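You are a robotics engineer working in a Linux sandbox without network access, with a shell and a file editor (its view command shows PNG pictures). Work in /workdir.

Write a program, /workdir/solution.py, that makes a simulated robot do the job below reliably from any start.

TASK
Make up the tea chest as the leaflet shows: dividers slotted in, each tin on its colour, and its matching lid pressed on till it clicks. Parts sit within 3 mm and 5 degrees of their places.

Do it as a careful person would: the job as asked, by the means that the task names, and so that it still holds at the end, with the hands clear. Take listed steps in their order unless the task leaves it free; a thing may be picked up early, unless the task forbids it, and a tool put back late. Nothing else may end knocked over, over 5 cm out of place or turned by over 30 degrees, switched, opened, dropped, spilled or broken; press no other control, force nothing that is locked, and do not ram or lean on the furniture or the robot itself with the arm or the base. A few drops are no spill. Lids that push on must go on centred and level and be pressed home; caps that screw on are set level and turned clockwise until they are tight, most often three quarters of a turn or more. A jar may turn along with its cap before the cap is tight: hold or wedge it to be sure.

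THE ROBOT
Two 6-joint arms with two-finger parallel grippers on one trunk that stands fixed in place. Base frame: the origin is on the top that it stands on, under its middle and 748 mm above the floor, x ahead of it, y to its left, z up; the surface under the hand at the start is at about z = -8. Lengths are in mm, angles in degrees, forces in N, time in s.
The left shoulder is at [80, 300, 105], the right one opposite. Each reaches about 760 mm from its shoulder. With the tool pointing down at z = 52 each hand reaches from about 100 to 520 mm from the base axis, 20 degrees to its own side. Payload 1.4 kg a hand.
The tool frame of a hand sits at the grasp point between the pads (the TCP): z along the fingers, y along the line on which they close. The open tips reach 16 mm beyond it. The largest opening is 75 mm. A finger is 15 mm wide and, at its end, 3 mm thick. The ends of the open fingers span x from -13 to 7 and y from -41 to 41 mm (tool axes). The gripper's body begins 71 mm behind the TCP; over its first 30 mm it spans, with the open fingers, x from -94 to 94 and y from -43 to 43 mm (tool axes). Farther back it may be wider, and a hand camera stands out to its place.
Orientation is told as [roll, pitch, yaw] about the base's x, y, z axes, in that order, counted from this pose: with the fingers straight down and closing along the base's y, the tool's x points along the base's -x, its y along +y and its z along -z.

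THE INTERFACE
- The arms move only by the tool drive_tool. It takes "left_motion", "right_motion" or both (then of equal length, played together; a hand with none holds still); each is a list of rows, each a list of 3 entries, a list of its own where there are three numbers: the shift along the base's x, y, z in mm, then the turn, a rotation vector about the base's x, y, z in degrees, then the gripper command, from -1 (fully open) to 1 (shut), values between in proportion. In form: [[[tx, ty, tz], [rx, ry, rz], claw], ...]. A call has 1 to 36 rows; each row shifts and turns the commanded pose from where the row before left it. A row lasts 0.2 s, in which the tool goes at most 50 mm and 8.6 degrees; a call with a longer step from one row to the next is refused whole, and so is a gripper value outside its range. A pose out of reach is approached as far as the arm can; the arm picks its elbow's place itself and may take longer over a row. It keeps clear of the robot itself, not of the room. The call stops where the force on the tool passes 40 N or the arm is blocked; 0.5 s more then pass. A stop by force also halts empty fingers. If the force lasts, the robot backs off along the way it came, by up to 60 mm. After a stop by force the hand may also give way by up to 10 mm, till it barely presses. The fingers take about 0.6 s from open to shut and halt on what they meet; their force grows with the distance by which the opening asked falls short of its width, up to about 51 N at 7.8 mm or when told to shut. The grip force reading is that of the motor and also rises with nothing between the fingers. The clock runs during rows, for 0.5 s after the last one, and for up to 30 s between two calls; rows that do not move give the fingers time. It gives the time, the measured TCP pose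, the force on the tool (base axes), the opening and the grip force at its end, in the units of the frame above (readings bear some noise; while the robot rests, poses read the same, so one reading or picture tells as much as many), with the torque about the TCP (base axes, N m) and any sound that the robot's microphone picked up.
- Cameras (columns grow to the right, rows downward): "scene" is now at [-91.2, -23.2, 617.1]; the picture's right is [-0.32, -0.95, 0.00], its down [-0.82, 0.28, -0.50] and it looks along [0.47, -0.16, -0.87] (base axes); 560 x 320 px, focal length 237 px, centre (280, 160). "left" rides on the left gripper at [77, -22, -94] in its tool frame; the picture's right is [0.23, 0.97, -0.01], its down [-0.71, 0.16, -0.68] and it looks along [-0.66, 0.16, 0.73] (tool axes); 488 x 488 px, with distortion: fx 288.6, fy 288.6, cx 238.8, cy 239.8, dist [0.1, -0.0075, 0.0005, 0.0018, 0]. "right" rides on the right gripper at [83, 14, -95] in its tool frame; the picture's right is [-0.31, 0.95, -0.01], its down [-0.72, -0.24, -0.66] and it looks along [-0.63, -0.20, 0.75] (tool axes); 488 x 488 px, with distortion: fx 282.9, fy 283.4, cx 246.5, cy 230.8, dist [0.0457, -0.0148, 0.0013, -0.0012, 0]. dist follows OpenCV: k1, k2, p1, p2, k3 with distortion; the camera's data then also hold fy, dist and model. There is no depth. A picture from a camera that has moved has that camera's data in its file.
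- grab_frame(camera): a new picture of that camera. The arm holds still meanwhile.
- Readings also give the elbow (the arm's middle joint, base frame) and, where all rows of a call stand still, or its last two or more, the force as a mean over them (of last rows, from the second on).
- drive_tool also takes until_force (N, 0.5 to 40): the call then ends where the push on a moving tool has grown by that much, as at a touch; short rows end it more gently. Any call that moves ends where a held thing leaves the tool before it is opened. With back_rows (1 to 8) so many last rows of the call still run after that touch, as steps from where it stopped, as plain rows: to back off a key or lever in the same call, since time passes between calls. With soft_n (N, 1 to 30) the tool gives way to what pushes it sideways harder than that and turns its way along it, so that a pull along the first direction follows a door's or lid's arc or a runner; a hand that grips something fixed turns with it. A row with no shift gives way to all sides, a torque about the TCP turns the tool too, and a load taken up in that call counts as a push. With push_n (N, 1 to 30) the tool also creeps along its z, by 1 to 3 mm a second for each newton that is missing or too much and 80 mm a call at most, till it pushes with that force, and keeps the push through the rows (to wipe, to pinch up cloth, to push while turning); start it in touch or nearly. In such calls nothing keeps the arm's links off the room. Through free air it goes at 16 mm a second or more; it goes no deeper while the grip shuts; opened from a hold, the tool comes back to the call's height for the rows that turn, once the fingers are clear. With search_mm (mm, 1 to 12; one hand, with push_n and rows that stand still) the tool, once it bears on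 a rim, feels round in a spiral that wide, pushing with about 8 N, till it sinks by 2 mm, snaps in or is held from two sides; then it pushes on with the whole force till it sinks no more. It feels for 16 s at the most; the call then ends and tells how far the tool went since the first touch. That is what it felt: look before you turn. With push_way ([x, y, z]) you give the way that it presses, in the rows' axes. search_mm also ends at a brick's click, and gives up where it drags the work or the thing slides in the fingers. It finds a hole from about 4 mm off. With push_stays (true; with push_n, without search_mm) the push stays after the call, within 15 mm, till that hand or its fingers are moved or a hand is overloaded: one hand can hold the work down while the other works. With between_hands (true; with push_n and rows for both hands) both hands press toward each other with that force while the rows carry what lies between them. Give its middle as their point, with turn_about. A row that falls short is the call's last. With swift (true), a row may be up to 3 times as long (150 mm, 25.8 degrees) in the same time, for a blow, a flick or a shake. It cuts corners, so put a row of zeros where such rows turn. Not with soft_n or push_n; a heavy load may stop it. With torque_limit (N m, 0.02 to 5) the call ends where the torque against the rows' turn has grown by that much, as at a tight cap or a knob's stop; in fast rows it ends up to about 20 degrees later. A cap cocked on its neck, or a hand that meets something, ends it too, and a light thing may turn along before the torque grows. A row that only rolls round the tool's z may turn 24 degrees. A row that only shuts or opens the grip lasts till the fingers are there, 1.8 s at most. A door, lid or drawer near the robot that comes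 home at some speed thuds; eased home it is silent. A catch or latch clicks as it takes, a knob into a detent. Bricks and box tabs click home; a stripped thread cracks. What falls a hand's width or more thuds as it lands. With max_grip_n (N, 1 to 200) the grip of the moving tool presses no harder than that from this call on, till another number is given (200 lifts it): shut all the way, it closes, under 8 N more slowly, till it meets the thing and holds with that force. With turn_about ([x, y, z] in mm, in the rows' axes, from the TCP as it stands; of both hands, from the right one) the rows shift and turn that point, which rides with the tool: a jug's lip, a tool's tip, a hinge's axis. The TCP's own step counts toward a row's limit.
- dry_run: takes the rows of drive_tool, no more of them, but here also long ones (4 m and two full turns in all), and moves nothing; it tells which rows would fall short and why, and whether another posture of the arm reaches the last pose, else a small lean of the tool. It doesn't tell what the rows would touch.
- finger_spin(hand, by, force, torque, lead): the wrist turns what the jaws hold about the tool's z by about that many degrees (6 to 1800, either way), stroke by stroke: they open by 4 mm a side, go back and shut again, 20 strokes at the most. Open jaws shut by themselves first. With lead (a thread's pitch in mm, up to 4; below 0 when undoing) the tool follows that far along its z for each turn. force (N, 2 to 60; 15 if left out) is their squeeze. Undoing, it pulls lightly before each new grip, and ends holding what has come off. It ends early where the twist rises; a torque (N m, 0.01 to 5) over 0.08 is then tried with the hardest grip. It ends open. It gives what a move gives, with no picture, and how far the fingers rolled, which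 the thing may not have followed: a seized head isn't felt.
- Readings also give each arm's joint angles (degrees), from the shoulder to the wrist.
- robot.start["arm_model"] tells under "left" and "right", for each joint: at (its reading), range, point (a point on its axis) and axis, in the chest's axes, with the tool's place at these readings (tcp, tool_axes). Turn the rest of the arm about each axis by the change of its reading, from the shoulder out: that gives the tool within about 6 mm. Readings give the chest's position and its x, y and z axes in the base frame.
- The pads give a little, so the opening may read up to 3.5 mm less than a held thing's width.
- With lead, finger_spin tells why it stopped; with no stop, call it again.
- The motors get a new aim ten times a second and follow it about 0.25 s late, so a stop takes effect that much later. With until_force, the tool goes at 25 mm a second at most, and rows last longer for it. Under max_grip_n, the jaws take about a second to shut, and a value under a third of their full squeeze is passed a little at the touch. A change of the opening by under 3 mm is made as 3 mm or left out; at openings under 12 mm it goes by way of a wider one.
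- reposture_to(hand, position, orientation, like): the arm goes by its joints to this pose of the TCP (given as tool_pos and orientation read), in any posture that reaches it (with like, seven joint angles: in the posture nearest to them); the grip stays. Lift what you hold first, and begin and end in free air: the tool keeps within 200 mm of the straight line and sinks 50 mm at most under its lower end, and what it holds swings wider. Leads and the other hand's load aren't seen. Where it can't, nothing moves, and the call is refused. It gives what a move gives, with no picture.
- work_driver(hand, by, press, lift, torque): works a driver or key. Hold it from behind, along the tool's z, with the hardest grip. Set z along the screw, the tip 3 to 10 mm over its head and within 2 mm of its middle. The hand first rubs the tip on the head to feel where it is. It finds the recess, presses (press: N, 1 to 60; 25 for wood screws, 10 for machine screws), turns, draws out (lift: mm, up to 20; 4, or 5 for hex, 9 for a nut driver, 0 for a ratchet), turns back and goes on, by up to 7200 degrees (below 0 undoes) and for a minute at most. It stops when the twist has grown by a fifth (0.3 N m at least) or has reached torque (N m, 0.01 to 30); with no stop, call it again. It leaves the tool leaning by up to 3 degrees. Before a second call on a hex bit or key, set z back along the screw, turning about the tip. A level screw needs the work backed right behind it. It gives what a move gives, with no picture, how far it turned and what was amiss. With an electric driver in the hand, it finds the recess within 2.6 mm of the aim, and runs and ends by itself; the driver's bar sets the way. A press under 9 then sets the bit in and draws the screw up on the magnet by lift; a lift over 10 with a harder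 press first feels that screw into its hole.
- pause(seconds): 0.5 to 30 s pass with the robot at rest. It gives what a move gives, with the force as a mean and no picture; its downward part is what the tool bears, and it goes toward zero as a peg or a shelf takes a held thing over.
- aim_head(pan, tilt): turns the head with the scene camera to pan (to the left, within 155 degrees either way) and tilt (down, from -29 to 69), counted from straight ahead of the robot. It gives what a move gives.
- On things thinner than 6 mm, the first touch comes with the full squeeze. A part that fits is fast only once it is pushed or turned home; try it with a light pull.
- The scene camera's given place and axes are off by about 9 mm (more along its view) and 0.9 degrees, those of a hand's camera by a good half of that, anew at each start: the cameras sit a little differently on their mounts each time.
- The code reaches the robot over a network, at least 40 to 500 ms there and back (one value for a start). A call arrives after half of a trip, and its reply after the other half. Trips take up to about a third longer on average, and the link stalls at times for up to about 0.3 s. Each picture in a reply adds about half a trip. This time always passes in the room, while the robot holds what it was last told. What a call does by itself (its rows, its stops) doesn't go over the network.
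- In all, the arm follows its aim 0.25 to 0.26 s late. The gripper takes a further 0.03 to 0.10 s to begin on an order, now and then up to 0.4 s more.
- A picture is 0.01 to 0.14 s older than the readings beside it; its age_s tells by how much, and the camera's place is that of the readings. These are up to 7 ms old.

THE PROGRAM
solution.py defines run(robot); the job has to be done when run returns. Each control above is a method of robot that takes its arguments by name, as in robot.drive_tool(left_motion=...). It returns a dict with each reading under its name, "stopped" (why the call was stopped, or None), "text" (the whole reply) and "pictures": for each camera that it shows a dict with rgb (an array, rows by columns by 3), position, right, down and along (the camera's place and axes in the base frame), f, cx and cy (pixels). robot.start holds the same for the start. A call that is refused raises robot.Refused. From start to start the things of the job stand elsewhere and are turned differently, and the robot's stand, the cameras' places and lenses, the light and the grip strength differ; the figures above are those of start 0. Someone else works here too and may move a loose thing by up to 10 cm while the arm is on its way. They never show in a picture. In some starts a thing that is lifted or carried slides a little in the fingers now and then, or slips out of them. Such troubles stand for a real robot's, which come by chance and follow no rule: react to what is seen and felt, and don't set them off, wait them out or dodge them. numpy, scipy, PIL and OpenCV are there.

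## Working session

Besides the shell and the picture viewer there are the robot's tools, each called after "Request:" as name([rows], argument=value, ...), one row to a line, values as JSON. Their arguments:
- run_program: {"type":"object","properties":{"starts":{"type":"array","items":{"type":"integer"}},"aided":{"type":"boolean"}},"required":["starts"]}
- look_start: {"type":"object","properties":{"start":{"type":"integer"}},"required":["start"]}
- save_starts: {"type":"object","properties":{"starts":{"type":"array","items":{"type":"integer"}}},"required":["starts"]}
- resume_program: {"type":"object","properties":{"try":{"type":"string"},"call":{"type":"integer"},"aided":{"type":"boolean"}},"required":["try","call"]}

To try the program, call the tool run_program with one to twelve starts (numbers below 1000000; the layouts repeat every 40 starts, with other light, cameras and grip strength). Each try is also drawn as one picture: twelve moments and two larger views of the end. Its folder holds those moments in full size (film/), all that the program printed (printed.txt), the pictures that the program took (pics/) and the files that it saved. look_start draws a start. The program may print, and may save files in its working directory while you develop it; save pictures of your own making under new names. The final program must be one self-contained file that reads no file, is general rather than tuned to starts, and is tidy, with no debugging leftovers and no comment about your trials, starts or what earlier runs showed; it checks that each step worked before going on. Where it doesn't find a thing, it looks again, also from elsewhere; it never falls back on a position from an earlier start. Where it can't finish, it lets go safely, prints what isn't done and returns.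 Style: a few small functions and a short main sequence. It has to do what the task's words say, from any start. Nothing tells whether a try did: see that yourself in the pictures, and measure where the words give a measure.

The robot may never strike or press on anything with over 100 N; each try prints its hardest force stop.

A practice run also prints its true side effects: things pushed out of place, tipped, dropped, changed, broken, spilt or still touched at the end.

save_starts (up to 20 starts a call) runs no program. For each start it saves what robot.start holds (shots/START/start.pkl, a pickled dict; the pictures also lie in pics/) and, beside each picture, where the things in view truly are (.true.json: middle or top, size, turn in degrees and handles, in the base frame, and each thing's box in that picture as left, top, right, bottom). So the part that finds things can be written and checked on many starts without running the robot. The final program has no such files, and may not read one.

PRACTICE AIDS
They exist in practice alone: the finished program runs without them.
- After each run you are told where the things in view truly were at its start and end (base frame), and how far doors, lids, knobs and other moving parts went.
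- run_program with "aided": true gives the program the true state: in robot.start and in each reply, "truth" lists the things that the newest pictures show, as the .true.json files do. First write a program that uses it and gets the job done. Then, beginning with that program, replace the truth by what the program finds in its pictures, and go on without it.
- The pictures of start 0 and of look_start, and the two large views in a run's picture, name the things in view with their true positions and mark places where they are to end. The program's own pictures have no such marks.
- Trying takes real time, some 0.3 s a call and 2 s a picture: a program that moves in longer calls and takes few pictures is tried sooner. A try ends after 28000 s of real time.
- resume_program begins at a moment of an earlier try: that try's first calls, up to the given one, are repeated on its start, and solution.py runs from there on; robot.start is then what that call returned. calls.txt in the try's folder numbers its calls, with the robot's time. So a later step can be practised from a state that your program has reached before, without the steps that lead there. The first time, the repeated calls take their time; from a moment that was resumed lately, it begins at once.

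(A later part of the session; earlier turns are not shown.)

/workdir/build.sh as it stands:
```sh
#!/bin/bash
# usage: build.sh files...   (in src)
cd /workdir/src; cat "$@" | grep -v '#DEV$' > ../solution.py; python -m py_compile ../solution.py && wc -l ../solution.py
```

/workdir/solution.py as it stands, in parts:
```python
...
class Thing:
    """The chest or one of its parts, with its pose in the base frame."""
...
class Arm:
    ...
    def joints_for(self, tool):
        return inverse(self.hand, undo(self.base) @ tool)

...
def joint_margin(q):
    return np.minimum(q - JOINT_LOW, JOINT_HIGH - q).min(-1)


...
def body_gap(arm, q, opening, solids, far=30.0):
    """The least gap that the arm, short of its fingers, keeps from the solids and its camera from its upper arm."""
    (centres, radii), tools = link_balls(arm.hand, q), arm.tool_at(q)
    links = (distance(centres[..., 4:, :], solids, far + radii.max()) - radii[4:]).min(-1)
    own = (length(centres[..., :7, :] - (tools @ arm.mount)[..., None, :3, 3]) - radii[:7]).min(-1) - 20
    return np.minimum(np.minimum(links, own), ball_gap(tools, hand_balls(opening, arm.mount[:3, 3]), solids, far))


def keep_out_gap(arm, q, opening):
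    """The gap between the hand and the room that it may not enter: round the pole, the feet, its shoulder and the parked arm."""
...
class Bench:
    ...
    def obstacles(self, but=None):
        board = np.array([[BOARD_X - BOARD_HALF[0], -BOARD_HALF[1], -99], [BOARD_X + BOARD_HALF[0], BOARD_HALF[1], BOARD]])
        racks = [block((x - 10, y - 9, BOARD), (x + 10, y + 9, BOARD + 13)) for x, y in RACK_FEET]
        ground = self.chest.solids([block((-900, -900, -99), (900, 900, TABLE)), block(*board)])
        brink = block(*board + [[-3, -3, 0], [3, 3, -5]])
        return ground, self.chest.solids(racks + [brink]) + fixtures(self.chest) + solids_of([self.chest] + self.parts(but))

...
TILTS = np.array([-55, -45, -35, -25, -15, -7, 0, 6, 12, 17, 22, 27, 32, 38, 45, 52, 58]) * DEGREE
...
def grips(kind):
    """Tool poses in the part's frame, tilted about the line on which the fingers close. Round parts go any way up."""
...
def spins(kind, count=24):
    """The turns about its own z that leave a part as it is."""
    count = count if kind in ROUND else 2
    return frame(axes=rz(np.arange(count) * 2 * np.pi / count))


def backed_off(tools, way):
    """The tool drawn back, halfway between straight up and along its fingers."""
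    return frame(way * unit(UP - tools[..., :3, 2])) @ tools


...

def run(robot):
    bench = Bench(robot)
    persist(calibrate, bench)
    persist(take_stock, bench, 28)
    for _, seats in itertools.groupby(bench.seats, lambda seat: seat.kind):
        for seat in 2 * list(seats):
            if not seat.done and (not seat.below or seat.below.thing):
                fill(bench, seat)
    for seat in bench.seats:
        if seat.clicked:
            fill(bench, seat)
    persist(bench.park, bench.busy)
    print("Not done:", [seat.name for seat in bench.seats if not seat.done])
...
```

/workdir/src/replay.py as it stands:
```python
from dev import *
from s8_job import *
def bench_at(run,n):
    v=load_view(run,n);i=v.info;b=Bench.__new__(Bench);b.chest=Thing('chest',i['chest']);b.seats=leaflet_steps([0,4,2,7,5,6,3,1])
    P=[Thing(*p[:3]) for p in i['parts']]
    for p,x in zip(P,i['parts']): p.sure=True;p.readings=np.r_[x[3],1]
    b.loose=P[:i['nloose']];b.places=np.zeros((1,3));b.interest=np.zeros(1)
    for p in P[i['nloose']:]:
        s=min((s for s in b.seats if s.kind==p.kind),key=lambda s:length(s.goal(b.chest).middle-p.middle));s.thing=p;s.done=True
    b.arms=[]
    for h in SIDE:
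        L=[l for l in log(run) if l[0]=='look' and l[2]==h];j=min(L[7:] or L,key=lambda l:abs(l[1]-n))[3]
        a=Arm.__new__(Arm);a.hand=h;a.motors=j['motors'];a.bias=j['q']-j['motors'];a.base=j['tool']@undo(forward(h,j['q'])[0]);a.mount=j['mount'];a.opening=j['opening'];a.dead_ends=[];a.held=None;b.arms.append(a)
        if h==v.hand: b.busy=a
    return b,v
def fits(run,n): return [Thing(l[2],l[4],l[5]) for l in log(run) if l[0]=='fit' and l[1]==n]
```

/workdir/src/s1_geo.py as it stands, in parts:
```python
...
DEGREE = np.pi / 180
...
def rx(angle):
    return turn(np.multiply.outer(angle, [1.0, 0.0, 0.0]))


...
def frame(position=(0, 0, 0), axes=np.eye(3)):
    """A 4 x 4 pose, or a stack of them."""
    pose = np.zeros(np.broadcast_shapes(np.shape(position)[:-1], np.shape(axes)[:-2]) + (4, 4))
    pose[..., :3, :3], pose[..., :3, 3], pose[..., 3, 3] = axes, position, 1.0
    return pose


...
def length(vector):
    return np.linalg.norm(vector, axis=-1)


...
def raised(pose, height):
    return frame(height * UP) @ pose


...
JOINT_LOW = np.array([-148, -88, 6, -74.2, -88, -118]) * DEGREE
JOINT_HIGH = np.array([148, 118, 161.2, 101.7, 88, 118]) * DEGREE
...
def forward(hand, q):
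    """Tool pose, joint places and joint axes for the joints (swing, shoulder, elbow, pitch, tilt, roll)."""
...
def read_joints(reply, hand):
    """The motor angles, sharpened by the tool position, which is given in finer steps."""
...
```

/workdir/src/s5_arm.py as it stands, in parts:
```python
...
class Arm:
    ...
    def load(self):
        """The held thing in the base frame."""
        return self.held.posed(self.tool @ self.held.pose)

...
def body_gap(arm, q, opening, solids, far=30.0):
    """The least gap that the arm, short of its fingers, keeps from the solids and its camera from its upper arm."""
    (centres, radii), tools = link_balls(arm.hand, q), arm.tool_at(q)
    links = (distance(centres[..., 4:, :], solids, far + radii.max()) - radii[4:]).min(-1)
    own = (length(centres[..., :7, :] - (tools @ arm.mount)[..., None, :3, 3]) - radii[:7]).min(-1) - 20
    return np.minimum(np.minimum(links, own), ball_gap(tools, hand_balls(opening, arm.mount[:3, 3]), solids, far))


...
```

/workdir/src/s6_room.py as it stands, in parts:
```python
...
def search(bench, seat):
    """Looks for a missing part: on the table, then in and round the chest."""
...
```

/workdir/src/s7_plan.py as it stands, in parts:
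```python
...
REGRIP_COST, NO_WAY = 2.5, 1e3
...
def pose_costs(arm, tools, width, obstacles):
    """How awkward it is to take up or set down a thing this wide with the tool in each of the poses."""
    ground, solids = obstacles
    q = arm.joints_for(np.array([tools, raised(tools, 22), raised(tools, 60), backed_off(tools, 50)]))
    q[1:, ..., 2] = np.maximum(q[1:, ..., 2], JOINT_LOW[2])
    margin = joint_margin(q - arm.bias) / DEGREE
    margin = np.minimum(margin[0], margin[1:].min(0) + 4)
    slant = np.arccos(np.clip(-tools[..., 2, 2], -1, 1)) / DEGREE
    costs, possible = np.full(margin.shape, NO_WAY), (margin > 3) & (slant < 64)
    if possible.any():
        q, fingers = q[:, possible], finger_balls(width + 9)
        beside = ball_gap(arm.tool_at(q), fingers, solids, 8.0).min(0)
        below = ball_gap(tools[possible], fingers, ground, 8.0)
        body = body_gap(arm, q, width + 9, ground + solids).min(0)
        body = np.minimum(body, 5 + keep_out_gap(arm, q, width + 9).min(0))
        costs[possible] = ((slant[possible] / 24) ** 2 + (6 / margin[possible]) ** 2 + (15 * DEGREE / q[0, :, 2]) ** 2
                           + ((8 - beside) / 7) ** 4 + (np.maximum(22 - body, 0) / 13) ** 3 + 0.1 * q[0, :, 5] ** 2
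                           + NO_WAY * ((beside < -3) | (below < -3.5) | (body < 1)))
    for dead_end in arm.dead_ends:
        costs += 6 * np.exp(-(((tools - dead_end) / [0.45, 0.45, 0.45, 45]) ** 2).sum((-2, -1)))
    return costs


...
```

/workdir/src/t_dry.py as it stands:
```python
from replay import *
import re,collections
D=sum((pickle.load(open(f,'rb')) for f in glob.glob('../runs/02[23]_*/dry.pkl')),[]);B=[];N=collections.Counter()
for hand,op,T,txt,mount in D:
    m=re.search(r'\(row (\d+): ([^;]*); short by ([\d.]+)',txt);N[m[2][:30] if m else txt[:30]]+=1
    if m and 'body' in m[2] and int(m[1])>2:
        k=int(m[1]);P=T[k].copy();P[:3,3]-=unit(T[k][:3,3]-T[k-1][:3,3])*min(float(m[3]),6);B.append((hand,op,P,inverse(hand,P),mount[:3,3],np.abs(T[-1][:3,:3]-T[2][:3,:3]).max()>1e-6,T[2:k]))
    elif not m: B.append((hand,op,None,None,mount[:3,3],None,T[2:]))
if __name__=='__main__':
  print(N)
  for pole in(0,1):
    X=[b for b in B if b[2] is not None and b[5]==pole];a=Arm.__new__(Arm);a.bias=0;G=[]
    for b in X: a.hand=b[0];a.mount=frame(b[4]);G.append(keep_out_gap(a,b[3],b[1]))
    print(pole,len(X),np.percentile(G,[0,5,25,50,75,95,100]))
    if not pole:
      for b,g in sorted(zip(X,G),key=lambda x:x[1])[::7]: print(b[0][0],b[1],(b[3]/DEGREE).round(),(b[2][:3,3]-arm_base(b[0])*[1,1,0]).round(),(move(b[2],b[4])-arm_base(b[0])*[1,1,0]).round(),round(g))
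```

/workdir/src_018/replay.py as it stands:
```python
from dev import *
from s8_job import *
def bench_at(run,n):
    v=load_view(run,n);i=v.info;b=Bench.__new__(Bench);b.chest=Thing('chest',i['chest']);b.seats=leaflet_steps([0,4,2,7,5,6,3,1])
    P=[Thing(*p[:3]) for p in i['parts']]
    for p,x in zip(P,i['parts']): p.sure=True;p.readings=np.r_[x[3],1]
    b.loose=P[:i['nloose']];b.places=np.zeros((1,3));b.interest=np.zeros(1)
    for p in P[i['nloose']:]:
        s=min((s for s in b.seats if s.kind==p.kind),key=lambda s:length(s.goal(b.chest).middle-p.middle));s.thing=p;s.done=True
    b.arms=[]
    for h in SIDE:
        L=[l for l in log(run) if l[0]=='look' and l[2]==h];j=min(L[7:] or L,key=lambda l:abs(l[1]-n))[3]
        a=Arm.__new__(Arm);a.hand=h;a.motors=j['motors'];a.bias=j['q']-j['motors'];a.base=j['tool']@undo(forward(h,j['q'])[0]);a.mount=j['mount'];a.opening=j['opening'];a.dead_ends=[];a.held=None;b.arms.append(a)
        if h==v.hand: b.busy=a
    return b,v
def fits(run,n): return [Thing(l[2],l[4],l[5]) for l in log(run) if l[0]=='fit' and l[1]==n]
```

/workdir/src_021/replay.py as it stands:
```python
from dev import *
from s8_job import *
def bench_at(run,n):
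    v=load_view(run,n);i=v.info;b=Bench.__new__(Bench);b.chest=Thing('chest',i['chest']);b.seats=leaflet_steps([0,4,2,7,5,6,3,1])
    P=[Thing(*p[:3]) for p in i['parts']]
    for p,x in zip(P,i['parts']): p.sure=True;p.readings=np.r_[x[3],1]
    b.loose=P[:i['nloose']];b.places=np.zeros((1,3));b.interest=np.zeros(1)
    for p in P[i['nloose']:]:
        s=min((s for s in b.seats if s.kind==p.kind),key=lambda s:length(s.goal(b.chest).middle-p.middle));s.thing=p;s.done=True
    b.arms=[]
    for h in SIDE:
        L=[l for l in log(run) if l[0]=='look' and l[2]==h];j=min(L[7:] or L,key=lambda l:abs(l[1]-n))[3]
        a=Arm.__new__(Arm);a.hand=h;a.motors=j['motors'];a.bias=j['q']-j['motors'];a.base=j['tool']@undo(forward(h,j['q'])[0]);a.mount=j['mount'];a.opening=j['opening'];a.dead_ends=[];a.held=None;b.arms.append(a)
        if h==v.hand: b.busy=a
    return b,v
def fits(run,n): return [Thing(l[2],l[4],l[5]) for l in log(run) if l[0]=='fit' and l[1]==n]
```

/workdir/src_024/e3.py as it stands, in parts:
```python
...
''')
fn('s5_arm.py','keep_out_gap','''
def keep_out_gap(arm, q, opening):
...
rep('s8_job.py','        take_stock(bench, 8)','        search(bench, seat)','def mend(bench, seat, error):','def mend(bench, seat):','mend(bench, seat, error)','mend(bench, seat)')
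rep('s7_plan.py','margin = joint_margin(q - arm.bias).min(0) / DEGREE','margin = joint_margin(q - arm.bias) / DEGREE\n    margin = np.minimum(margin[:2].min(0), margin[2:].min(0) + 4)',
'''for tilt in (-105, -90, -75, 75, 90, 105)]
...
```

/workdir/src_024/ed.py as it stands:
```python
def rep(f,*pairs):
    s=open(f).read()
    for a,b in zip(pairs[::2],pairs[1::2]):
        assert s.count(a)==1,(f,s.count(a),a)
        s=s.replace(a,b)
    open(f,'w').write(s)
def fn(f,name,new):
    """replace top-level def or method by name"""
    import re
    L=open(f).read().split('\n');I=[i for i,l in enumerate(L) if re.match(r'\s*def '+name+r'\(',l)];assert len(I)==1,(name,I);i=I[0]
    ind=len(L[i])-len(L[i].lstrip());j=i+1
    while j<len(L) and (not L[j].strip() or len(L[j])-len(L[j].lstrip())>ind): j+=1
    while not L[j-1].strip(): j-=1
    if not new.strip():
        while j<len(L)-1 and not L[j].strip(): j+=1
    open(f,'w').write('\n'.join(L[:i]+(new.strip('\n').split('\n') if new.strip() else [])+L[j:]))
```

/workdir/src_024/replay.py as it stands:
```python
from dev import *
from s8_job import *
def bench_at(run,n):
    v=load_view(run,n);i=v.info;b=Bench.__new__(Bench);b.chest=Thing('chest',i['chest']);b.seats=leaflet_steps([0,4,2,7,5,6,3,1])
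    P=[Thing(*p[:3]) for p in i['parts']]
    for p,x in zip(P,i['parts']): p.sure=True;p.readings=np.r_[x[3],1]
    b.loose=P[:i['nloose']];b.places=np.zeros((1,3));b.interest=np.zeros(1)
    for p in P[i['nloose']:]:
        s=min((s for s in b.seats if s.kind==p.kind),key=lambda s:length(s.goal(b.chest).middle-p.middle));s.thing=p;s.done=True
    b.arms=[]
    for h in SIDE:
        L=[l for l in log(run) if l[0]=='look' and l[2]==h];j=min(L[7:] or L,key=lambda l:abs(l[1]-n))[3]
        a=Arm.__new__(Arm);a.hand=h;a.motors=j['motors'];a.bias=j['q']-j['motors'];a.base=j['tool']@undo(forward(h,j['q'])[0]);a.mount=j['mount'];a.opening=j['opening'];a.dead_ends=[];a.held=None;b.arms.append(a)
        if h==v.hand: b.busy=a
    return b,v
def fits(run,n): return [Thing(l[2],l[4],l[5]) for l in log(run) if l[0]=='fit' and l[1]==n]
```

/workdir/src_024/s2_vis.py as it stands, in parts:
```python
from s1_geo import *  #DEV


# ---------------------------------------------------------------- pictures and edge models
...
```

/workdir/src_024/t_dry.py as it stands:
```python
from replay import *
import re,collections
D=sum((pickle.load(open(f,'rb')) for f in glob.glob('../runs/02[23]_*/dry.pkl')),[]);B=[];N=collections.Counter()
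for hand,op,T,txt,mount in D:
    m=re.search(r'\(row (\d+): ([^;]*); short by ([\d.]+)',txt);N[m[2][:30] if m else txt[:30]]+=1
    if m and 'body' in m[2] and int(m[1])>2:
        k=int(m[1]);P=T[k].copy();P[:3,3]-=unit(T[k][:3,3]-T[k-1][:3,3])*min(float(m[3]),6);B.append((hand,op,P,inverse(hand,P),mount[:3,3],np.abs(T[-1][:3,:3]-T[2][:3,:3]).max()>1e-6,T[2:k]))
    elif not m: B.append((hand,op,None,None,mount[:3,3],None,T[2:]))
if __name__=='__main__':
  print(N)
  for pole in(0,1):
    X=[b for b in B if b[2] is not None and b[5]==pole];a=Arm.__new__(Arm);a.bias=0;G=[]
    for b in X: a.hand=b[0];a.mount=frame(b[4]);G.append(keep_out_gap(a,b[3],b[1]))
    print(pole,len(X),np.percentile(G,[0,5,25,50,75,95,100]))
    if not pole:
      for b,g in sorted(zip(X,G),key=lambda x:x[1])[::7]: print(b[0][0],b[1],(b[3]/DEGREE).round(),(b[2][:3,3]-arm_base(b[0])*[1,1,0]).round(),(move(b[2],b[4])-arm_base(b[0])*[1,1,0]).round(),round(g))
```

```bash
cd /workdir/src; export OMP_NUM_THREADS=1; python t_dry.py | cut -c1-150 | head -90; cat t_dry4.py
```

```text
Counter({"the arm would meet the robot's": 2718, 'every row is in reach': 187, 'joint 4 at its end (1 is at th': 73, 'joint 6 at its end (1 is at th':
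0 2228 [-23.15 -10.45  -4.83  -0.61   3.03  10.75  30.  ]
r 75.0 [ 22.   7. 133.  71. -26.  17.] [ 30. 105.   8.] [ 22. 100. 132.] -23
r 75.0 [-36. -51. 145.  68. -19. -57.] [108. -56.  16.] [ -5. -75.  61.] -19
l 50.0 [ 83.  10. 121.  80.  16.  32.] [36. 92. 13.] [-24.  79. 120.] -17
l 75.0 [106. -41. 127.  83. -31. -39.] [-91.  87.  90.] [ 22.  53. 127.] -15
l 75.0 [ 42. -23. 141.  67.  13. -35.] [103.  10.   1.] [ 89. -49. 109.] -14
l 75.0 [-50. -41. 142.  68. -21. -57.] [ 95. -73.  14.] [ -13. -104.   66.] -14
l 75.0 [ 74. -32. 128.  76.  -4. -18.] [ 35. 120.  59.] [ 53.  27. 138.] -13
r 50.0 [-50. -32. 122.  81. -30. -42.] [132. -65.  93.] [ 19. -54. 141.] -13
l 50.0 [ 94. -10. 124.  70. -12. -10.] [-36. 141.  28.] [ 13.  73. 119.] -12
l 50.0 [-21. -24. 145.  67. -20.  38.] [90. 54.  4.] [ 40.  80. 114.] -12
r 50.0 [ 66. -42. 150.  59.  27. -46.] [134.  47.  12.] [ 96. -35.  97.] -12
l 50.0 [109. -35. 136.  71.   3.  65.] [-74. 114.  33.] [-116.   36.  112.] -12
l 50.0 [ 16. -29. 126.  72. -28. -26.] [122.  99.  70.] [ 72.  -4. 118.] -11
r 50.0 [-44. -38. 149.  67. -21.  56.] [119.  16.   7.] [124.  67. 120.] -11
l 75.0 [-63. -12. 130.  74.  -5. -18.] [ 44. -87.  17.] [-19. -59. 120.] -11
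l 75.0 [ 82.  -8. 127.  75. -34. -34.] [-55. 124.  34.] [34. 63. 94.] -11
l 50.0 [-44. -21. 134.  81. -34. -63.] [ 99. -12.  30.] [  7. -85.  70.] -10
r 75.0 [ -4.   3. 118.  93.   1.  41.] [90. 19. 58.] [105.  89. 159.] -10
r 50.0 [-48. -13. 133.  73.  21. -74.] [   4. -155.   32.] [ -31. -166.  150.] -10
r 50.0 [-44. -48. 149.  70. -35.  58.] [143.  36.  44.] [122.  75. 160.] -10
r 75.0 [ 40.   0. 117.  97.  10.  69.] [65. 71. 59.] [ 30. 168. 128.] -10
r 75.0 [-58. -24. 136.  65.  -2. -93.] [  54. -157.   12.] [ -23. -182.   97.] -10
r 75.0 [  0.  -3. 119.  83.  20.  13.] [115. -48.  51.] [ 68.  20. 144.] -10
r 75.0 [ 63. -47. 127.  90.  21. -69.] [132.  41. 117.] [128. -32. 217.] -10
l 75.0 [ 99. -10. 133.  49.  32.  10.] [ 53. 187.   6.] [16. 88. 71.] -9
r 75.0 [ 38. -47. 126.  94. -28. -64.] [43. 87. 94.] [ 56. -29. 138.] -9
l 75.0 [107. -20. 122.  92. -23. -36.] [-64.  69.  78.] [ 33.  56. 154.] -9
l 50.0 [ 46. -21. 139.  43. -34.  10.] [ 52. 194.  22.] [15. 87. 71.] -9
l 75.0 [ 49. -13. 123.  88.   2. 106.] [ 62. 126.  42.] [ 22. 209. 125.] -9
l 75.0 [ 91. -29. 137.  64. -26.  41.] [-99. 127.  43.] [-98.  45. 136.] -9
r 75.0 [-79. -35. 121.  86.  33.  30.] [ -48. -126.  109.] [ 36. -44. 146.] -9
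l 50.0 [-16. -46. 147.  69. -11.  61.] [112.  40.  10.] [ 61. 103. 103.] -9
r 50.0 [-105.  -17.  127.   79.  -13.  -85.] [ -41. -132.   30.] [-130.  -89.  105.] -8
r 50.0 [-81.   3. 123.  88.  16. -81.] [ -69. -121.   40.] [-112. -162.  149.] -8
l 75.0 [ 55. -46. 124.  93.  15.  99.] [ 73. 100.  99.] [-17. 152. 167.] -8
r 50.0 [ -77.  -43.  123.   99.  -18. -111.] [  37. -103.   98.] [ -66. -135.  159.] -8
l 50.0 [ 81. -23. 120.  78.  31.  30.] [ 88. 138.  89.] [  4.  69. 147.] -8
r 75.0 [ 70. -42. 152.  50.  24. -38.] [128.  85.   2.] [ 87. -12.  68.] -8
r 75.0 [ 64.  -9. 119.  75.  14.  -3.] [105. 116.  49.] [ 38.  66. 140.] -8
r 75.0 [-105.   -8.  121.   72.   -2.   -9.] [ -41. -146.   33.] [-17. -76. 132.] -8
l 75.0 [-30.  -5. 119.  81. -24. -12.] [140. -14.  55.] [ 62. -45. 140.] -8
r 75.0 [-101.   -4.  128.   71.  -22.  -46.] [   8. -124.    4.] [-54. -59.  90.] -7
l 50.0 [ -5. -32. 145.  70. -28.  30.] [71. 91. 21.] [ -1.  81. 121.] -7
r 75.0 [-57. -20. 129.  75.  19.  83.] [  67. -127.   26.] [160. -85.  84.] -7
r 75.0 [ -4. -58. 146.  73.  30. 106.] [133. -57.  31.] [167.  50.  86.] -7
r 75.0 [-82. -44. 122.  91.  -3.  57.] [ 59. -98. 111.] [127. -43. 200.] -7
r 50.0 [ -2. -39. 143.  73.  15. -68.] [ 90. -84.  24.] [  35. -125.  128.] -7
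l 50.0 [ -6. -43. 134.  75. -14. -31.] [119.   4.  53.] [ 30. -59. 113.] -7
l 75.0 [-35. -48. 127.  87. -12. -96.] [106. -84.  92.] [  52. -164.  169.] -7
l 50.0 [ 14. -37. 125.  83. -19. -23.] [98. 64. 85.] [ 37. -23. 148.] -7
l 50.0 [ 93. -28. 130.  77. -23. -71.] [-34. 132.  45.] [ 73. 129.  97.] -7
r 50.0 [ 35. -46. 144.  69.  24.  76.] [117.  46.  14.] [ 43. 133.  63.] -7
l 50.0 [  7. -11. 136.  79.  18. -78.] [ 91. -81.  22.] [ 142. -121.  122.] -7
l 75.0 [-23. -24. 127.  66. -24. -19.] [172. -13.  54.] [ 66. -46. 108.] -6
r 50.0 [-33.  -4. 124.  87.   1. -35.] [ 50. -65.  45.] [ 12. -73. 163.] -6
r 50.0 [  35.  -44.  145.   70.   34. -104.] [175. -32.  61.] [169. -59. 182.] -6
l 75.0 [ 24. -32. 123.  94. -10.  59.] [54. 98. 98.] [ -3. 122. 205.] -6
l 75.0 [ 44. -21. 134.  73.   2. 101.] [ 76. 124.  11.] [ 28. 195. 101.] -6
r 50.0 [-68.  -8. 128.  57.  32.  11.] [ -15. -185.   18.] [ 30. -83.  74.] -6
r 50.0 [ 10. -43. 143.  70.  22.  72.] [120.  -4.  12.] [ 87. 104.  63.] -6
r 50.0 [-18. -30. 126.  92.   4. -66.] [ 69. -78.  77.] [  15. -122.  180.] -6
r 50.0 [-21. -43. 127.  92. -16. -97.] [108. -37.  79.] [  58. -122.  142.] -6
r 50.0 [-74. -34. 146.  54. -18.  38.] [ 112. -103.    6.] [123. -20.  98.] -6
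r 50.0 [ 47. -43. 139.  76. -33.  95.] [-12. 174.  83.] [-15. 194. 205.] -6
l 75.0 [  9.  -6. 134.  76. -18.  75.] [ 75. 107.  17.] [ 85. 150. 133.] -6
l 50.0 [ -7.   9. 123.  80.   8.  -3.] [ 80. -36.  18.] [ 63. -37. 140.] -6
r 50.0 [ -4.  -7. 122.  71.  26.  -5.] [146. -86.  47.] [ 75. -29. 132.] -6
l 75.0 [ 40.  -9. 133.  69. -29.  97.] [ 39. 187.  30.] [ 41. 224. 148.] -6
r 50.0 [-102.  -51.  133.   78.   -7.  -69.] [ -49. -124.   70.] [-104.  -41.  132.] -6
l 50.0 [  68.  -15.  129.   78.  -15. -100.] [ 53. 131.  16.] [159. 130.  80.] -6
l 50.0 [ 28.  -6. 123.  77.   8.  -3.] [111.  31.  31.] [ 67.   3. 143.] -6
r 75.0 [-31. -37. 121.  96. -10.  51.] [108.   9. 111.] [108.  71. 211.] -5
r 75.0 [ 65.   2. 117.  84.  31.  11.] [123.  75.  60.] [ 33.  68. 145.] -5
r 50.0 [-29. -13. 130.  81.   6.  34.] [ 68. -30.  28.] [ 80.  46. 125.] -5
l 50.0 [-28. -53. 141.  75. -22.  64.] [138.  39.  62.] [ 84.  99. 156.] -5
l 50.0 [100. -13. 118.  89.   9.  77.] [-40. 131.  64.] [-126.  105.  149.] -5
l 75.0 [ 33. -10. 132.  79.  -1. -84.] [104.  18.   9.] [179. -33.  93.] -5
r 75.0 [-29. -33. 123.  92.  17. -44.] [  40. -110.  104.] [-26. -88. 207.] -5
l 75.0 [ 83.  16. 117.  76. -11.  41.] [-42. 141.   0.] [-68. 132. 121.] -5
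r 50.0 [-26. -44. 128.  89.   8. -87.] [  71. -106.   87.] [  10. -151.  185.] -5
l 50.0 [ 82. -30. 125.  82.  11.  55.] [ 15. 129.  68.] [-69.  79. 143.] -5
l 50.0 [ 16. -30. 122.  97.  25.  89.] [105.  -2.  83.] [ 69. 104. 134.] -5
r 75.0 [ 28. -25. 125. 100.  24.  43.] [ 58. -14.  87.] [ -9.  65. 155.] -5
r 75.0 [-77. -16. 121.  98. -15.  66.] [101. -65.  93.] [161. -83. 199.] -5
l 50.0 [ 80.  14. 122.  76.  24.  31.] [65. 96.  1.] [ -6.  82. 101.] -5
l 75.0 [-39. -45. 143.  71. -27.  37.] [130.  22.  42.] [ 56.  73. 128.] -5
r 75.0 [ 31.   3. 129.  76. -22.  93.] [ 51. 152.  12.] [ 96. 226. 101.] -4
l 50.0 [106. -10. 122.  70.  24.   7.] [ 19. 166.  44.] [  5.  81. 133.] -4
from t_dry import *
X=[b for b in B if b[2] is not None and not b[5]]
T=np.array([frame(-arm_base(b[0])*[1,1,0])@b[2] for b in X]);Q=np.array([b[3] for b in X]);RS=rz(Q[:,0])
balls=lambda b:np.vstack([finger_balls(b[1]),hand_balls(b[1],b[4])])
BL=np.array([balls(b) for b in X]);C=np.einsum('nij,nkj->nki',T[:,:3,:3],BL[...,:3])+T[:,None,:3,3];CS=np.einsum('nki,nij->nkj',C,RS)
p0=np.array([40,108,50, 65,35,150, 45.])
def gap(p): return np.array([distance(C,[block((-50,-p[1],-30),(p[0],p[1],p[2]))]),distance(CS,[block((-40,-p[4],50),(p[3],p[4],p[5]))]),distance(CS,[drum(p[6],-30,p[5])])])-BL[...,3]
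p=least_squares(lambda p:np.r_[gap(p).min((0,2)),(p-p0)/15],p0,loss='soft_l1',f_scale=4,max_nfev=25).x
G=gap(p);print(np.percentile(G.min((0,2)),[0,1,5,50,95,99,100]),p.round(1),np.bincount(G.min(2).argmin(0)))
X=[b for b in B if b[2] is not None and b[5]];R=[]
for b in X:
    c=balls(b);P=move(b[2],c[:,:3]);l,r=link_balls(b[0],b[3]);feet=[block((10,y-p[1],-30),(60+p[0],y+p[1],p[2])) for y in(300,-300)]
    R.append([(distance(P,feet)-c[:,3]).min(),(length(P[:,:2]-[-8,0])-c[:,3]).min(),(length(l[:,:2]-[-8,0])-r).min(),(distance(P,[drum(52,-30,25)])-c[:,3]).min()])
R=np.array(R);print(len(R),(R[:,0]<15).sum());R=R[R[:,0]>15];print(np.percentile(R,[0,5,50,95,100],axis=0).T,np.percentile(R[:,1:3].min(1),[0,5,50,95,100]))Exception ignored on flushing sys.stdout:
BrokenPipeError: [Errno 32] Broken pipe
```

```bash
cd /workdir/src; export OMP_NUM_THREADS=1; sed -n 452,459p ../runs/025_start6/calls.txt | cut -c1-160; python - <<'E'
import pickle,glob
D=pickle.load(open(glob.glob('../runs/023_*/dry.pkl')[0],'rb'))
for d in D[:3]+D[700:702]: print(len(d[2]),d[3][:700],'\n')
E
```

```text
452 1013.2 s grab_frame
453 1019.5 s drive_tool
454 1019.6 s grab_frame
455 1021.0 s drive_tool
456 1023.0 s drive_tool
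457 1023.8 s drive_tool
458 1024.9 s pause
459 1025.7 s reposture_to
28 every row is in reach 

19 left hand would fall short: row 16, 17, 18 (row 16: the arm would meet the robot's body; short by 8.0 mm and 0.0 degrees; no clear posture reaches the last pose from here) 

23 left hand would fall short: row 13, 14, 15, 16, 17, 18, 19, 20, 21, 22 (row 13: the arm would meet the robot's body; short by 4.0 mm and 0.0 degrees; no clear posture reaches the last pose from here) 

27 left hand would fall short: row 10, 11, 12, 13, 14, 15, 16, 17, 18, 19, 20, 21, 22, 23, 24, 25, 26 (row 10: the arm would meet the robot's body; short by 9.0 mm and 0.0 degrees; no clear posture reaches the last pose from here) 

14 every row is in reach 
```

```bash
cd /workdir/src; export OMP_NUM_THREADS=1; cat > t_near2.py <<'E'
from replay import *
b,v=bench_at('025_start6',117);a=b.arms[0]
t=Thing('tin',frame([124,361.5,-3]));ob=b.obstacles(min(b.loose,key=lambda t:length(t.middle-[125,362,25])))
C=[]
for i,g in enumerate(grips('tin')[:17]):
  for j,s in enumerate(spins('tin',36)):
    for sl in (-15,0,15):
      T=t.pose@s@frame([0,0,46])@frame(axes=rx(sl*DEGREE))@frame([0,0,-46])@g
      q=a.joints_for(np.array([backed_off(T,w) for w in (50,36,22,14,7,0)]))-a.bias
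      k=keep_out_gap(a,q+a.bias,52.)
      if joint_margin(q[2:]).min()>2*DEGREE and joint_margin(q).min()>-3*DEGREE and k.min()>-22: C.append((round(TILTS[i]/DEGREE),j*10,sl,np.clip(q,JOINT_LOW+DEGREE,JOINT_HIGH-DEGREE).round(4).tolist(),k.round(1).tolist(),body_gap(a,q+a.bias,52.,[]).round(1).tolist()))
print(len(C));pickle.dump(C,open('near.pkl','wb'))
open('p_near.py','w').write('''from s1_geo import *  #DEV
import pickle
C='''+repr([c[3] for c in C])+'''
def run(robot):
    out=[];r=robot.drive_tool(left_motion=[[[0,0,0],[0,0,0],1-2*53/76]]*2)
    r=robot.reposture_to(hand='left',position=r['left_tool_pos'],orientation=r['left_orientation'],like=r['left_joint angles']);here=forward('left',read_joints(r,'left'))[0]
    for q in C:
        poses=[here,*forward('left',np.array(q))[0]];rows=[[s[:3].tolist(),(s[3:]/DEGREE).tolist(),1-2*53/76] for s in map(offset,poses,poses[1:])]
        try: out.append(robot.dry_run(left_motion=rows)['text'])
        except robot.Refused as e: out.append('REF '+str(e))
    pickle.dump(out,open('dry.pkl','wb'))
''')
E
python t_near2.py; ../build.sh s1_geo.py p_near.py; wc ../solution.py
```

```text
552
230 ../solution.py
   230  21189 180964 ../solution.py
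```

Request:
resume_program(try="025_start6", call=452)

```text
start 6: the program ran to its end; ended at 1061 s after 554 calls; force stops 0; side effects: none; picture: runs/026_start6/film.png
truly, at the start (base frame, mm): long divider middle [275.0, 52.0, 23.0], turned 94.0 degrees; short divider middle [216.0, 186.0, 23.0], turned 94.0 degrees; short divider middle [227.0, 48.0, 23.0], turned 94.0 degrees; short divider middle [254.0, -88.0, 23.0], turned 94.0 degrees; black tea tin middle [458.0, 386.0, 32.0], turned -83.0 degrees; yellow tea tin middle [293.0, 323.0, 32.0], turned 173.0 degrees; blue tea tin middle [285.0, 231.0, 32.0], turned 153.0 degrees; orange tea tin middle [444.0, 264.0, 32.0], turned 41.0 degrees; green tea tin middle [329.0, 452.0, 22.0], turned 15.0 degrees; white tea tin middle [354.0, 298.0, 32.0], turned -12.0 degrees; black tin lid middle [331.0, -377.0, -1.0], turned -175.0 degrees; yellow tin lid middle [466.0, -286.0, 10.0], turned 42.0 degrees; blue tin lid middle [339.0, -263.0, 10.0], turned -141.0 degrees; red tin lid middle [299.0, -178.0, 10.0], turned 158.0 degrees; orange tin lid middle [482.0, -372.0, -1.0], turned -123.0 degrees; green tin lid middle [192.0, -80.0, 10.0], turned -163.0 degrees
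truly, at the end (base frame, mm): green tea tin middle [329.0, 452.0, 22.0], turned 15.0 degrees; purple tea tin middle [132.0, 361.0, 22.0], turned 9.0 degrees; tea chest work board middle [337.0, 57.0, 4.0], turned -86.0 degrees
```

```bash
cd /workdir/src; export OMP_NUM_THREADS=1; ../build.sh s[1-9]_*.py; cat > t_near3.py <<'E'
from replay import *
import re
C=pickle.load(open('near.pkl','rb'));D=pickle.load(open('../runs/026_start6/dry.pkl','rb'))
R=[]
for c,t in zip(C,D):
    m=re.search(r'short: row ([\d, ]+)\(row (\d+): ([^;]*); short by ([\d.]+)',t)
    if not m: R.append((9,c,t[:30]))
    else: R.append((int(m[2]),c,m[1]+m[3][-12:]+' '+m[4]))
print(np.bincount([r[0] for r in R]))
for n,c,t in sorted(R,key=lambda r:(-r[0],abs(r[1][2]))):
    if n>=5: print(n,c[:3],(np.array(c[3][-1])/DEGREE).round(),min(c[4]),min(c[5]),t)
E
python t_near3.py | head -90
```

```text
1920 ../solution.py
[  0 177  86  92  89  32  17   0   0  59]
9 (-55, 340, 0) [  1.  23. 118.  91. -18.  11.] 8.6 -2.4 every row is in reach
9 (-55, 350, 0) [  8.  25. 115.  92. -15.   9.] 7.1 -1.1 every row is in reach
9 (-45, 0, 0) [ 16.  16. 116.  91. -11.  10.] 6.0 -2.6 every row is in reach
9 (-45, 10, 0) [ 22.  17. 115.  91.  -9.   7.] 10.7 -1.4 every row is in reach
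9 (-45, 20, 0) [ 29.  18. 113.  92.  -7.   5.] 10.3 0.8 every row is in reach
9 (-45, 30, 0) [ 35.  19. 112.  92.  -4.   2.] 6.3 4.0 every row is in reach
9 (-45, 320, 0) [-11.   7. 127.  86. -20.  20.] -1.5 0.7 every row is in reach
9 (-45, 330, 0) [ -4.  10. 124.  87. -18.  17.] 3.8 -0.8 every row is in reach
9 (-45, 340, 0) [  3.  12. 121.  88. -16.  15.] 7.3 -1.9 every row is in reach
9 (-45, 350, 0) [  9.  14. 118.  90. -14.  12.] 5.8 -2.5 every row is in reach
9 (-35, 0, 0) [ 17.   5. 120.  88. -10.  13.] 6.4 -4.5 every row is in reach
9 (-35, 10, 0) [ 24.   7. 118.  88.  -8.  10.] 9.6 -4.8 every row is in reach
9 (-35, 20, 0) [ 30.   8. 117.  89.  -6.   6.] 11.0 -3.6 every row is in reach
9 (-35, 30, 0) [ 36.   9. 116.  89.  -4.   3.] 7.1 -0.9 every row is in reach
9 (-35, 330, 0) [ -2.  -1. 126.  86. -16.  22.] 0.6 1.6 every row is in reach
9 (-35, 340, 0) [  5.   1. 124.  86. -14.  19.] 4.8 -1.6 every row is in reach
9 (-35, 350, 0) [ 11.   4. 121.  87. -12.  16.] 4.5 -3.7 every row is in reach
9 (-25, 340, 0) [  8. -10. 126.  85. -12.  24.] 1.9 -1.5 every row is in reach
9 (-55, 330, -15) [ -2.  23. 119.  92. -15.  27.] 7.1 20.0 every row is in reach
9 (-45, 10, 15) [ 16.  17. 116.  91. -15.  -8.] 9.2 0.8 every row is in reach
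9 (-45, 20, 15) [ 23.  19. 114.  92. -13. -10.] 10.9 7.7 every row is in reach
9 (-45, 30, 15) [ 29.  20. 113.  93. -10. -13.] 7.3 15.0 every row is in reach
9 (-45, 320, -15) [ -5.  12. 123.  89. -15.  34.] 4.8 27.4 every row is in reach
9 (-45, 330, -15) [  2.  14. 120.  90. -13.  31.] 7.9 24.4 every row is in reach
9 (-45, 340, -15) [  9.  16. 118.  91. -10.  29.] 7.5 20.9 every row is in reach
9 (-45, 350, -15) [ 15.  17. 116.  92.  -8.  27.] 3.5 17.4 every row is in reach
9 (-35, 0, -15) [ 25.  10. 117.  90.  -3.  27.] 5.9 14.0 every row is in reach
9 (-35, 10, -15) [ 31.  10. 116.  90.  -1.  24.] 9.3 9.0 every row is in reach
9 (-35, 20, -15) [ 37.  11. 115.  91.   1.  21.] 10.6 4.5 every row is in reach
9 (-35, 20, 15) [ 21.   8. 118.  88. -13.  -9.] 2.0 -2.6 every row is in reach
9 (-35, 30, -15) [ 43.  11. 115.  90.   4.  18.] 6.6 1.0 every row is in reach
9 (-35, 30, 15) [ 28.  10. 117.  89. -11. -12.] 8.0 6.6 every row is in reach
9 (-35, 40, 15) [ 34.  10. 116.  90.  -9. -16.] 4.9 15.8 every row is in reach
9 (-35, 320, -15) [ -0.   2. 124.  88. -12.  39.] 4.1 30.0 every row is in reach
9 (-35, 330, -15) [  6.   5. 122.  89. -10.  36.] 6.6 29.3 every row is in reach
9 (-35, 340, -15) [ 13.   7. 120.  89.  -8.  33.] 5.9 24.9 every row is in reach
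9 (-35, 350, -15) [ 19.   8. 118.  90.  -6.  30.] 1.8 19.4 every row is in reach
9 (-25, 0, -15) [ 29.   0. 120.  88.  -0.  31.] 6.9 11.4 every row is in reach
9 (-25, 10, -15) [ 35.   1. 119.  88.   2.  27.] 10.0 4.9 every row is in reach
9 (-25, 20, -15) [ 41.   1. 119.  88.   4.  23.] 9.1 -1.1 every row is in reach
9 (-25, 30, -15) [ 46.   1. 119.  87.   6.  20.] 7.3 -6.1 every row is in reach
9 (-25, 30, 15) [ 26.  -1. 121.  86. -12. -12.] 0.1 -5.4 every row is in reach
9 (-25, 40, 15) [ 31.   0. 120.  87. -10. -16.] 5.7 5.1 every row is in reach
9 (-25, 320, -15) [  6.  -6. 125.  88.  -8.  46.] 1.3 30.0 every row is in reach
9 (-25, 330, -15) [ 12.  -4. 124.  88.  -6.  42.] 4.2 30.0 every row is in reach
9 (-25, 340, -15) [ 18.  -2. 122.  88.  -4.  38.] 2.8 25.2 every row is in reach
9 (-25, 350, -15) [ 24.  -1. 121.  88.  -2.  35.] 2.7 18.3 every row is in reach
9 (-15, 0, -15) [ 35.  -9. 122.  86.   3.  35.] 7.2 8.0 every row is in reach
9 (-15, 10, -15) [ 40.  -8. 122.  86.   5.  31.] 5.1 -1.4 every row is in reach
9 (-15, 40, 15) [ 29. -11. 124.  84. -12. -17.] -4.0 -4.0 every row is in reach
9 (-15, 330, -15) [ 19. -12. 125.  87.  -2.  49.] 1.8 30.0 every row is in reach
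9 (-15, 340, -15) [ 24. -11. 124.  87.  -0.  45.] 0.1 26.9 every row is in reach
9 (-15, 350, -15) [ 29.  -9. 123.  86.   1.  40.] 3.9 17.5 every row is in reach
9 (-7, 0, -15) [ 40. -16. 125.  85.   6.  40.] 1.7 7.3 every row is in reach
9 (-7, 340, -15) [ 31. -16. 125.  86.   4.  50.] 1.5 28.6 every row is in reach
9 (-7, 350, -15) [ 35. -16. 125.  86.   5.  45.] 4.3 18.7 every row is in reach
9 (0, 0, -15) [ 45. -21. 127.  84.  10.  44.] -4.2 5.3 every row is in reach
9 (0, 50, 15) [ 28. -25. 129.  81. -14. -25.] -9.5 -7.8 every row is in reach
9 (6, 50, 15) [ 24. -32. 131.  81. -16. -27.] -13.1 -12.0 every row is in reach
6 (-55, 330, 0) [ -6.  21. 121.  89. -20.  13.] 6.3 -3.2 6 robot's body 5.0
6 (-45, 40, 0) [ 42.  19. 112.  93.  -2.  -1.] 3.0 8.0 6 robot's body 6.0
6 (-35, 40, 0) [ 42.   9. 116.  89.  -1.  -0.] 3.7 3.2 6 robot's body 4.0
6 (-25, 40, 0) [ 42.  -2. 120.  86.  -1.  -0.] 4.4 -7.3 6 robot's body 9.0
6 (-25, 350, 0) [ 14.  -7. 124.  85. -10.  20.] 3.2 -7.6 6 robot's body 9.0
6 (-55, 350, 15) [  4.  24. 117.  91. -20.  -5.] 8.0 -6.4 6 robot's body 9.0
6 (-45, 310, -15) [-12.   9. 126.  88. -17.  36.] -0.1 29.8 6 robot's body 5.0
6 (-35, 40, -15) [ 50.  11. 115.  90.   6.  15.] 3.3 -1.3 6 robot's body 6.0
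6 (-25, 40, -15) [ 52.   1. 119.  87.   8.  16.] 4.0 -9.5 6 robot's body 3.0
6 (-15, 20, -15) [ 45.  -8. 122.  85.   6.  26.] 2.6 -10.3 6 robot's body 9.0
6 (-15, 320, -15) [ 14. -14. 126.  87.  -4.  54.] -1.3 30.0 6 robot's body 6.0
6 (-7, 10, -15) [ 44. -16. 125.  84.   8.  35.] -4.2 -4.2 6 robot's body 5.0
6 (-7, 50, 15) [ 31. -18. 126.  83. -12. -23.] -3.3 -0.4 6 robot's body 9.0
6 (-7, 330, -15) [ 26. -17. 126.  87.   2.  56.] -1.0 30.0 6 robot's body 9.0
6 (0, 10, -15) [ 49. -22. 127.  84.  11.  39.] -12.9 -5.0 6 robot's body 9.0
6 (6, 10, -15) [ 55. -27. 128.  84.  14.  43.] -19.7 -8.7 6 robot's body 6.0
6 (12, 50, 15) [ 19. -38. 133.  81. -19. -30.] -15.4 -14.7 6 robot's body 5.0
5 (-25, 0, 0) [ 20.  -5. 123.  85.  -8.  16.] 6.1 -12.3 5, 6 robot's body 10.0
5 (-15, 350, 0) [ 18. -18. 127.  83.  -7.  25.] 0.1 -7.8 5, 6 robot's body 8.0
5 (-45, 0, 15) [ 10.  16. 118.  90. -18.  -5.] 2.4 -6.6 5, 6 robot's body 6.0
5 (-35, 10, 15) [ 15.   7. 120.  88. -16.  -6.] -2.3 -11.6 5, 6 robot's body 9.0
5 (-35, 50, 15) [ 40.  11. 115.  90.  -7. -19.] 2.4 24.7 5, 6 robot's body 5.0
5 (-35, 60, 15) [ 46.  11. 115.  91.  -4. -22.] 0.6 30.0 5, 6 robot's body 9.0
5 (-35, 310, -15) [ -7.  -1. 127.  88. -14.  42.] -0.9 30.0 5, 6 robot's body 7.0
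5 (-25, 20, 15) [ 20.  -3. 122.  85. -14.  -8.] -4.8 -15.7 5, 6 robot's body 9.0
5 (-25, 50, 15) [ 37.   1. 119.  87.  -8. -20.] 3.1 15.5 5, 6 robot's body 5.0
5 (-25, 60, 15) [ 43.   1. 119.  88.  -6. -24.] 1.2 25.6 5, 6 robot's body 9.0
5 (-25, 310, -15) [  0.  -9. 128.  88. -10.  49.] -2.0 30.0 5, 6 robot's body 5.0
5 (-15, 30, -15) [ 50.  -9. 122.  85.   8.  22.] 2.2 -17.9 5, 6 robot's body 7.0
5 (-15, 50, 15) [ 34.  -9. 123.  84. -10. -21.] 3.9 8.1 5, 6 robot's body 4.0Exception ignored on flushing sys.stdout:
BrokenPipeError: [Errno 32] Broken pipe
```

```bash
cd /workdir/src; export OMP_NUM_THREADS=1; cp -r /workdir/src /workdir/src_025; python - <<'E'
from ed import *
rep('s5_arm.py','radii[:7]).min(-1) - 20','radii[:7]).min(-1) - 12')
rep('s7_plan.py','''        body = body_gap(arm, q, width + 9, ground + solids).min(0)
        body = np.minimum(body, 5 + keep_out_gap(arm, q, width + 9).min(0))
''','''        own = keep_out_gap(arm, q, width + 9).min(0)
        body = np.minimum(body_gap(arm, q, width + 9, ground + solids).min(0), own + 5)
''','''+ NO_WAY * ((beside < -3)''','''+ np.clip(7 - own, 0, 7) + NO_WAY * ((beside < -3)''')
E
cat > t_near.py <<'E'
from replay import *
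np.set_printoptions(precision=1,suppress=True,linewidth=200)
for r,n,p in (('025_start6',117,[125,362,25]),('021_start31',87,[129,359,38]),('025_start32',66,[164,309,30]),('024_start33',152,[142,-345,13]),('024_start33',172,[147,-276,13]),('025_start3',197,[158,-316,19])):
  b,v=bench_at(r,n);a=b.busy
  t=min(b.loose,key=lambda t:length(t.middle-p));print(r,t.kind,t.middle)
  ob=b.obstacles(t);G=grips(t.kind)[:17]
  tools=t.pose@spins('tin')@G[:,None];C=pose_costs(a,tools,t.width,ob)
  q=a.joints_for(np.array([tools, raised(tools, 22), raised(tools, 60), backed_off(tools, 50)]))
  for k in np.argsort(C.ravel())[:7]:
    i,j=np.unravel_index(k,C.shape);print('  ',round(TILTS[i]/DEGREE),j,C[i,j].round(1),q[0,i,j]/DEGREE,keep_out_gap(a,q[:,i,j],52.).round(1),body_gap(a,q[:,i,j],52.,[]).round(1))
E
python t_near.py
```

```text
025_start6 tin [124.1 361.5  27.6]
   -25 3 9.9 [ 41.6  -3.1 119.7  87.9  -2.   -4.7] [ 4.   5.3 23.  30. ] [ 6.8 11.8 20.7 24.2]
   -15 5 10.3 [ 55.5 -17.4 125.1  85.1   1.4 -19.7] [-0.7  1.5 11.3 16.5] [26.6 30.  30.  30. ]
   -7 6 10.4 [ 58.4 -28.7 128.9  84.2   0.1 -31.8] [-1.7  1.2  5.5  6.4] [30. 30. 30. 30.]
   -25 4 10.5 [ 50.   -4.4 120.3  87.7   0.8 -10.6] [ 0.8  2.7 15.4 25.3] [17.9 23.5 30.  30. ]
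   -7 5 10.9 [ 52.3 -26.2 127.9  83.7  -1.  -23. ] [-0.6  1.7 11.9 13.9] [23.8 30.  30.  30. ]
   0 5 11.0 [ 48.3 -34.  130.3  82.9  -3.7 -26.7] [-0.4  2.   7.9  5.9] [20.3 30.  30.  30. ]
   -25 5 11.8 [ 58.5  -6.5 121.6  87.3   3.7 -16.5] [-0.8  0.9 10.2 19.6] [29.5 30.  30.  30. ]
021_start31 tin [129.3 359.2  37.9]
   -7 5 4.2 [ 50.5 -23.8 124.9  85.5   1.9 -23.5] [ 7.   7.2  7.7 10.2] [22.9 30.  30.  30. ]
   -15 5 4.4 [ 53.5 -15.3 122.3  87.3   4.3 -20. ] [ 6.2  6.5  7.  12.7] [25.1 30.  30.  30. ]
   -15 4 5.4 [ 46.5 -13.5 121.1  87.3   2.4 -12.3] [ 9.1 12.4 12.8 19. ] [11.5 18.  29.1 29.4]
   -15 0 7.5 [ 18.2 -14.6 122.2  87.3  -5.5  18.4] [ 6.7  7.   7.4 13.5] [ 1.6  6.3 17.9 18.7]
   -7 6 9.4 [ 56.2 -26.1 126.1  86.    2.9 -32.7] [0.6 1.  1.8 4. ] [30. 30. 30. 30.]
   -15 6 10.4 [ 60.6 -18.  124.   87.3   6.2 -27.8] [1.2 1.4 1.8 5.4] [30. 30. 30. 30.]
   -15 23 12.1 [ 11.2 -17.1 123.9  87.4  -7.3  26.2] [0.3 0.5 0.9 5.1] [13.5 18.3 28.9 27.7]
025_start32 tin [164.2 309.5  29.9]
   -7 3 2.4 [ 18.9 -19.7 124.2  82.5   3.1 -25.9] [12.2 12.4 12.8 15.4] [27.2 30.  30.  30. ]
   -15 3 3.0 [ 22.  -11.3 121.2  84.7   5.8 -22.3] [11.8 12.1 12.5 18.3] [28.6 30.  30.  30. ]
   -15 20 3.1 [-23.2 -16.4 124.6  84.4  -8.5  36. ] [ 6.7  6.9 12.  12.1] [30. 30. 30. 30.]
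   -7 4 3.2 [ 24.  -22.1 125.6  82.8   4.  -35.8] [5.4 5.5 6.  8.1] [30. 30. 30. 30.]
   -15 21 3.3 [-16.9 -12.9 122.3  84.5  -6.6  27.3] [ 9.7  9.9 10.3 14.5] [24.  29.5 30.  30. ]
   0 3 3.3 [ 15.4 -27.  126.8  80.9   0.  -29.6] [10.  10.4 13.1 12.5] [27.6 30.  30.  30. ]
   -7 21 3.5 [-13.1 -21.1 125.   82.6  -3.3  31.8] [ 8.7  8.9  9.3 11.6] [24.6 30.  30.  30. ]
024_start33 lid [ 141.5 -345.5   13.1]
   -7 19 0.6 [-45.8 -22.2 133.4  74.9  -3.   29.1] [ 7.5  7.6  7.7 10.2] [26.2 30.  30.  30. ]
   -15 19 1.8 [-49.6 -12.8 130.2  76.2  -5.9  24.7] [ 8.3  9.1  6.3 11.9] [27.4 30.  30.  30. ]
   -25 20 1.9 [-44.9   1.1 123.9  79.3  -5.9  14. ] [16.8 17.1 12.5 22.8] [21.2 24.1 30.  30. ]
   -35 20 2.7 [-46.4  12.2 119.2  82.8  -7.4  11.4] [17.8 17.2 11.9 25.6] [26.6 30.  30.  30. ]
   -35 21 3.4 [-37.6  13.6 117.5  83.7  -3.9   6.3] [15.3 20.9 18.4 30. ] [17.8 20.6 23.5 28.6]
   -25 19 4.3 [-53.   -1.3 126.1  78.5  -8.7  20.3] [ 8.4  9.7  4.8 14.2] [30. 30. 30. 30.]
   -35 22 5.1 [-28.8  14.2 116.8  84.   -0.3   1.2] [ 7.  20.5 25.  30. ] [ 9.7 12.1 15.2 21.6]
024_start33 lid [ 147.2 -275.7   13.5]
   -7 22 1.1 [ -2.7 -22.1 133.4  75.1  -3.1  27.1] [7.2 7.3 6.6 9.2] [25. 30. 30. 30.]
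   -25 23 2.4 [ -1.2   1.2 123.9  79.5  -5.7  12.6] [13.7 16.1 11.4 21.9] [19.  22.  28.6 30. ]
   -35 21 2.9 [-20.7   7.4 124.9  80.5 -13.5  20.4] [10.7  7.5  7.6 12.5] [30. 30. 30. 30.]
   -35 0 3.0 [  6.3  13.5 117.7  83.8  -3.6   5.2] [12.4 21.3 17.1 30. ] [15.6 18.6 21.5 26.5]
   -15 22 3.0 [ -6.3 -12.6 130.2  76.5  -5.9  23. ] [11.7  8.1  5.3 11.1] [26. 30. 30. 30.]
   -35 23 3.9 [ -2.6  12.3 119.2  83.1  -7.   10.3] [22.7 16.2 10.9 25.5] [24.4 28.2 30.  30. ]
   -25 21 4.2 [-17.7  -4.1 128.7  78.1 -11.   25.1] [6.4 4.8 4.9 9.2] [30. 30. 30. 30.]
025_start3 lid [ 157.7 -315.8   18.5]
   -7 20 0.7 [-28.4 -22.7 133.1  76.6  -3.   31.4] [ 7.7  7.9  8.2 10.8] [24.4 30.  30.  30. ]
   -15 20 1.0 [-32.6 -13.5 130.2  77.7  -6.1  26.7] [12.5 10.   8.  13.4] [25.7 30.  30.  30. ]
   -25 4 2.1 [ 29.   -5.9 129.7  79.   12.1 -28.8] [ 6.9  7.   7.2 14.5] [28. 30. 30. 30.]
   -25 21 2.1 [-28.1   0.6 124.   80.5  -6.4  15.6] [ 8.7 16.7 13.5 23.7] [19.5 22.8 29.8 30. ]
   -35 21 2.7 [-29.9  11.6 119.6  83.8  -8.   12.8] [15.5 17.  12.  26.4] [24.7 28.4 30.  30. ]
   -35 19 2.9 [-48.1   5.7 125.9  81.  -14.2  23.1] [ 9.3  7.2  7.5 12.1] [30. 30. 30. 30.]
   -35 4 3.2 [ 32.5   5.6 126.4  80.9  14.9 -23.5] [11.2 11.3 11.5 20.4] [25.7 29.9 30.  30. ]
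```

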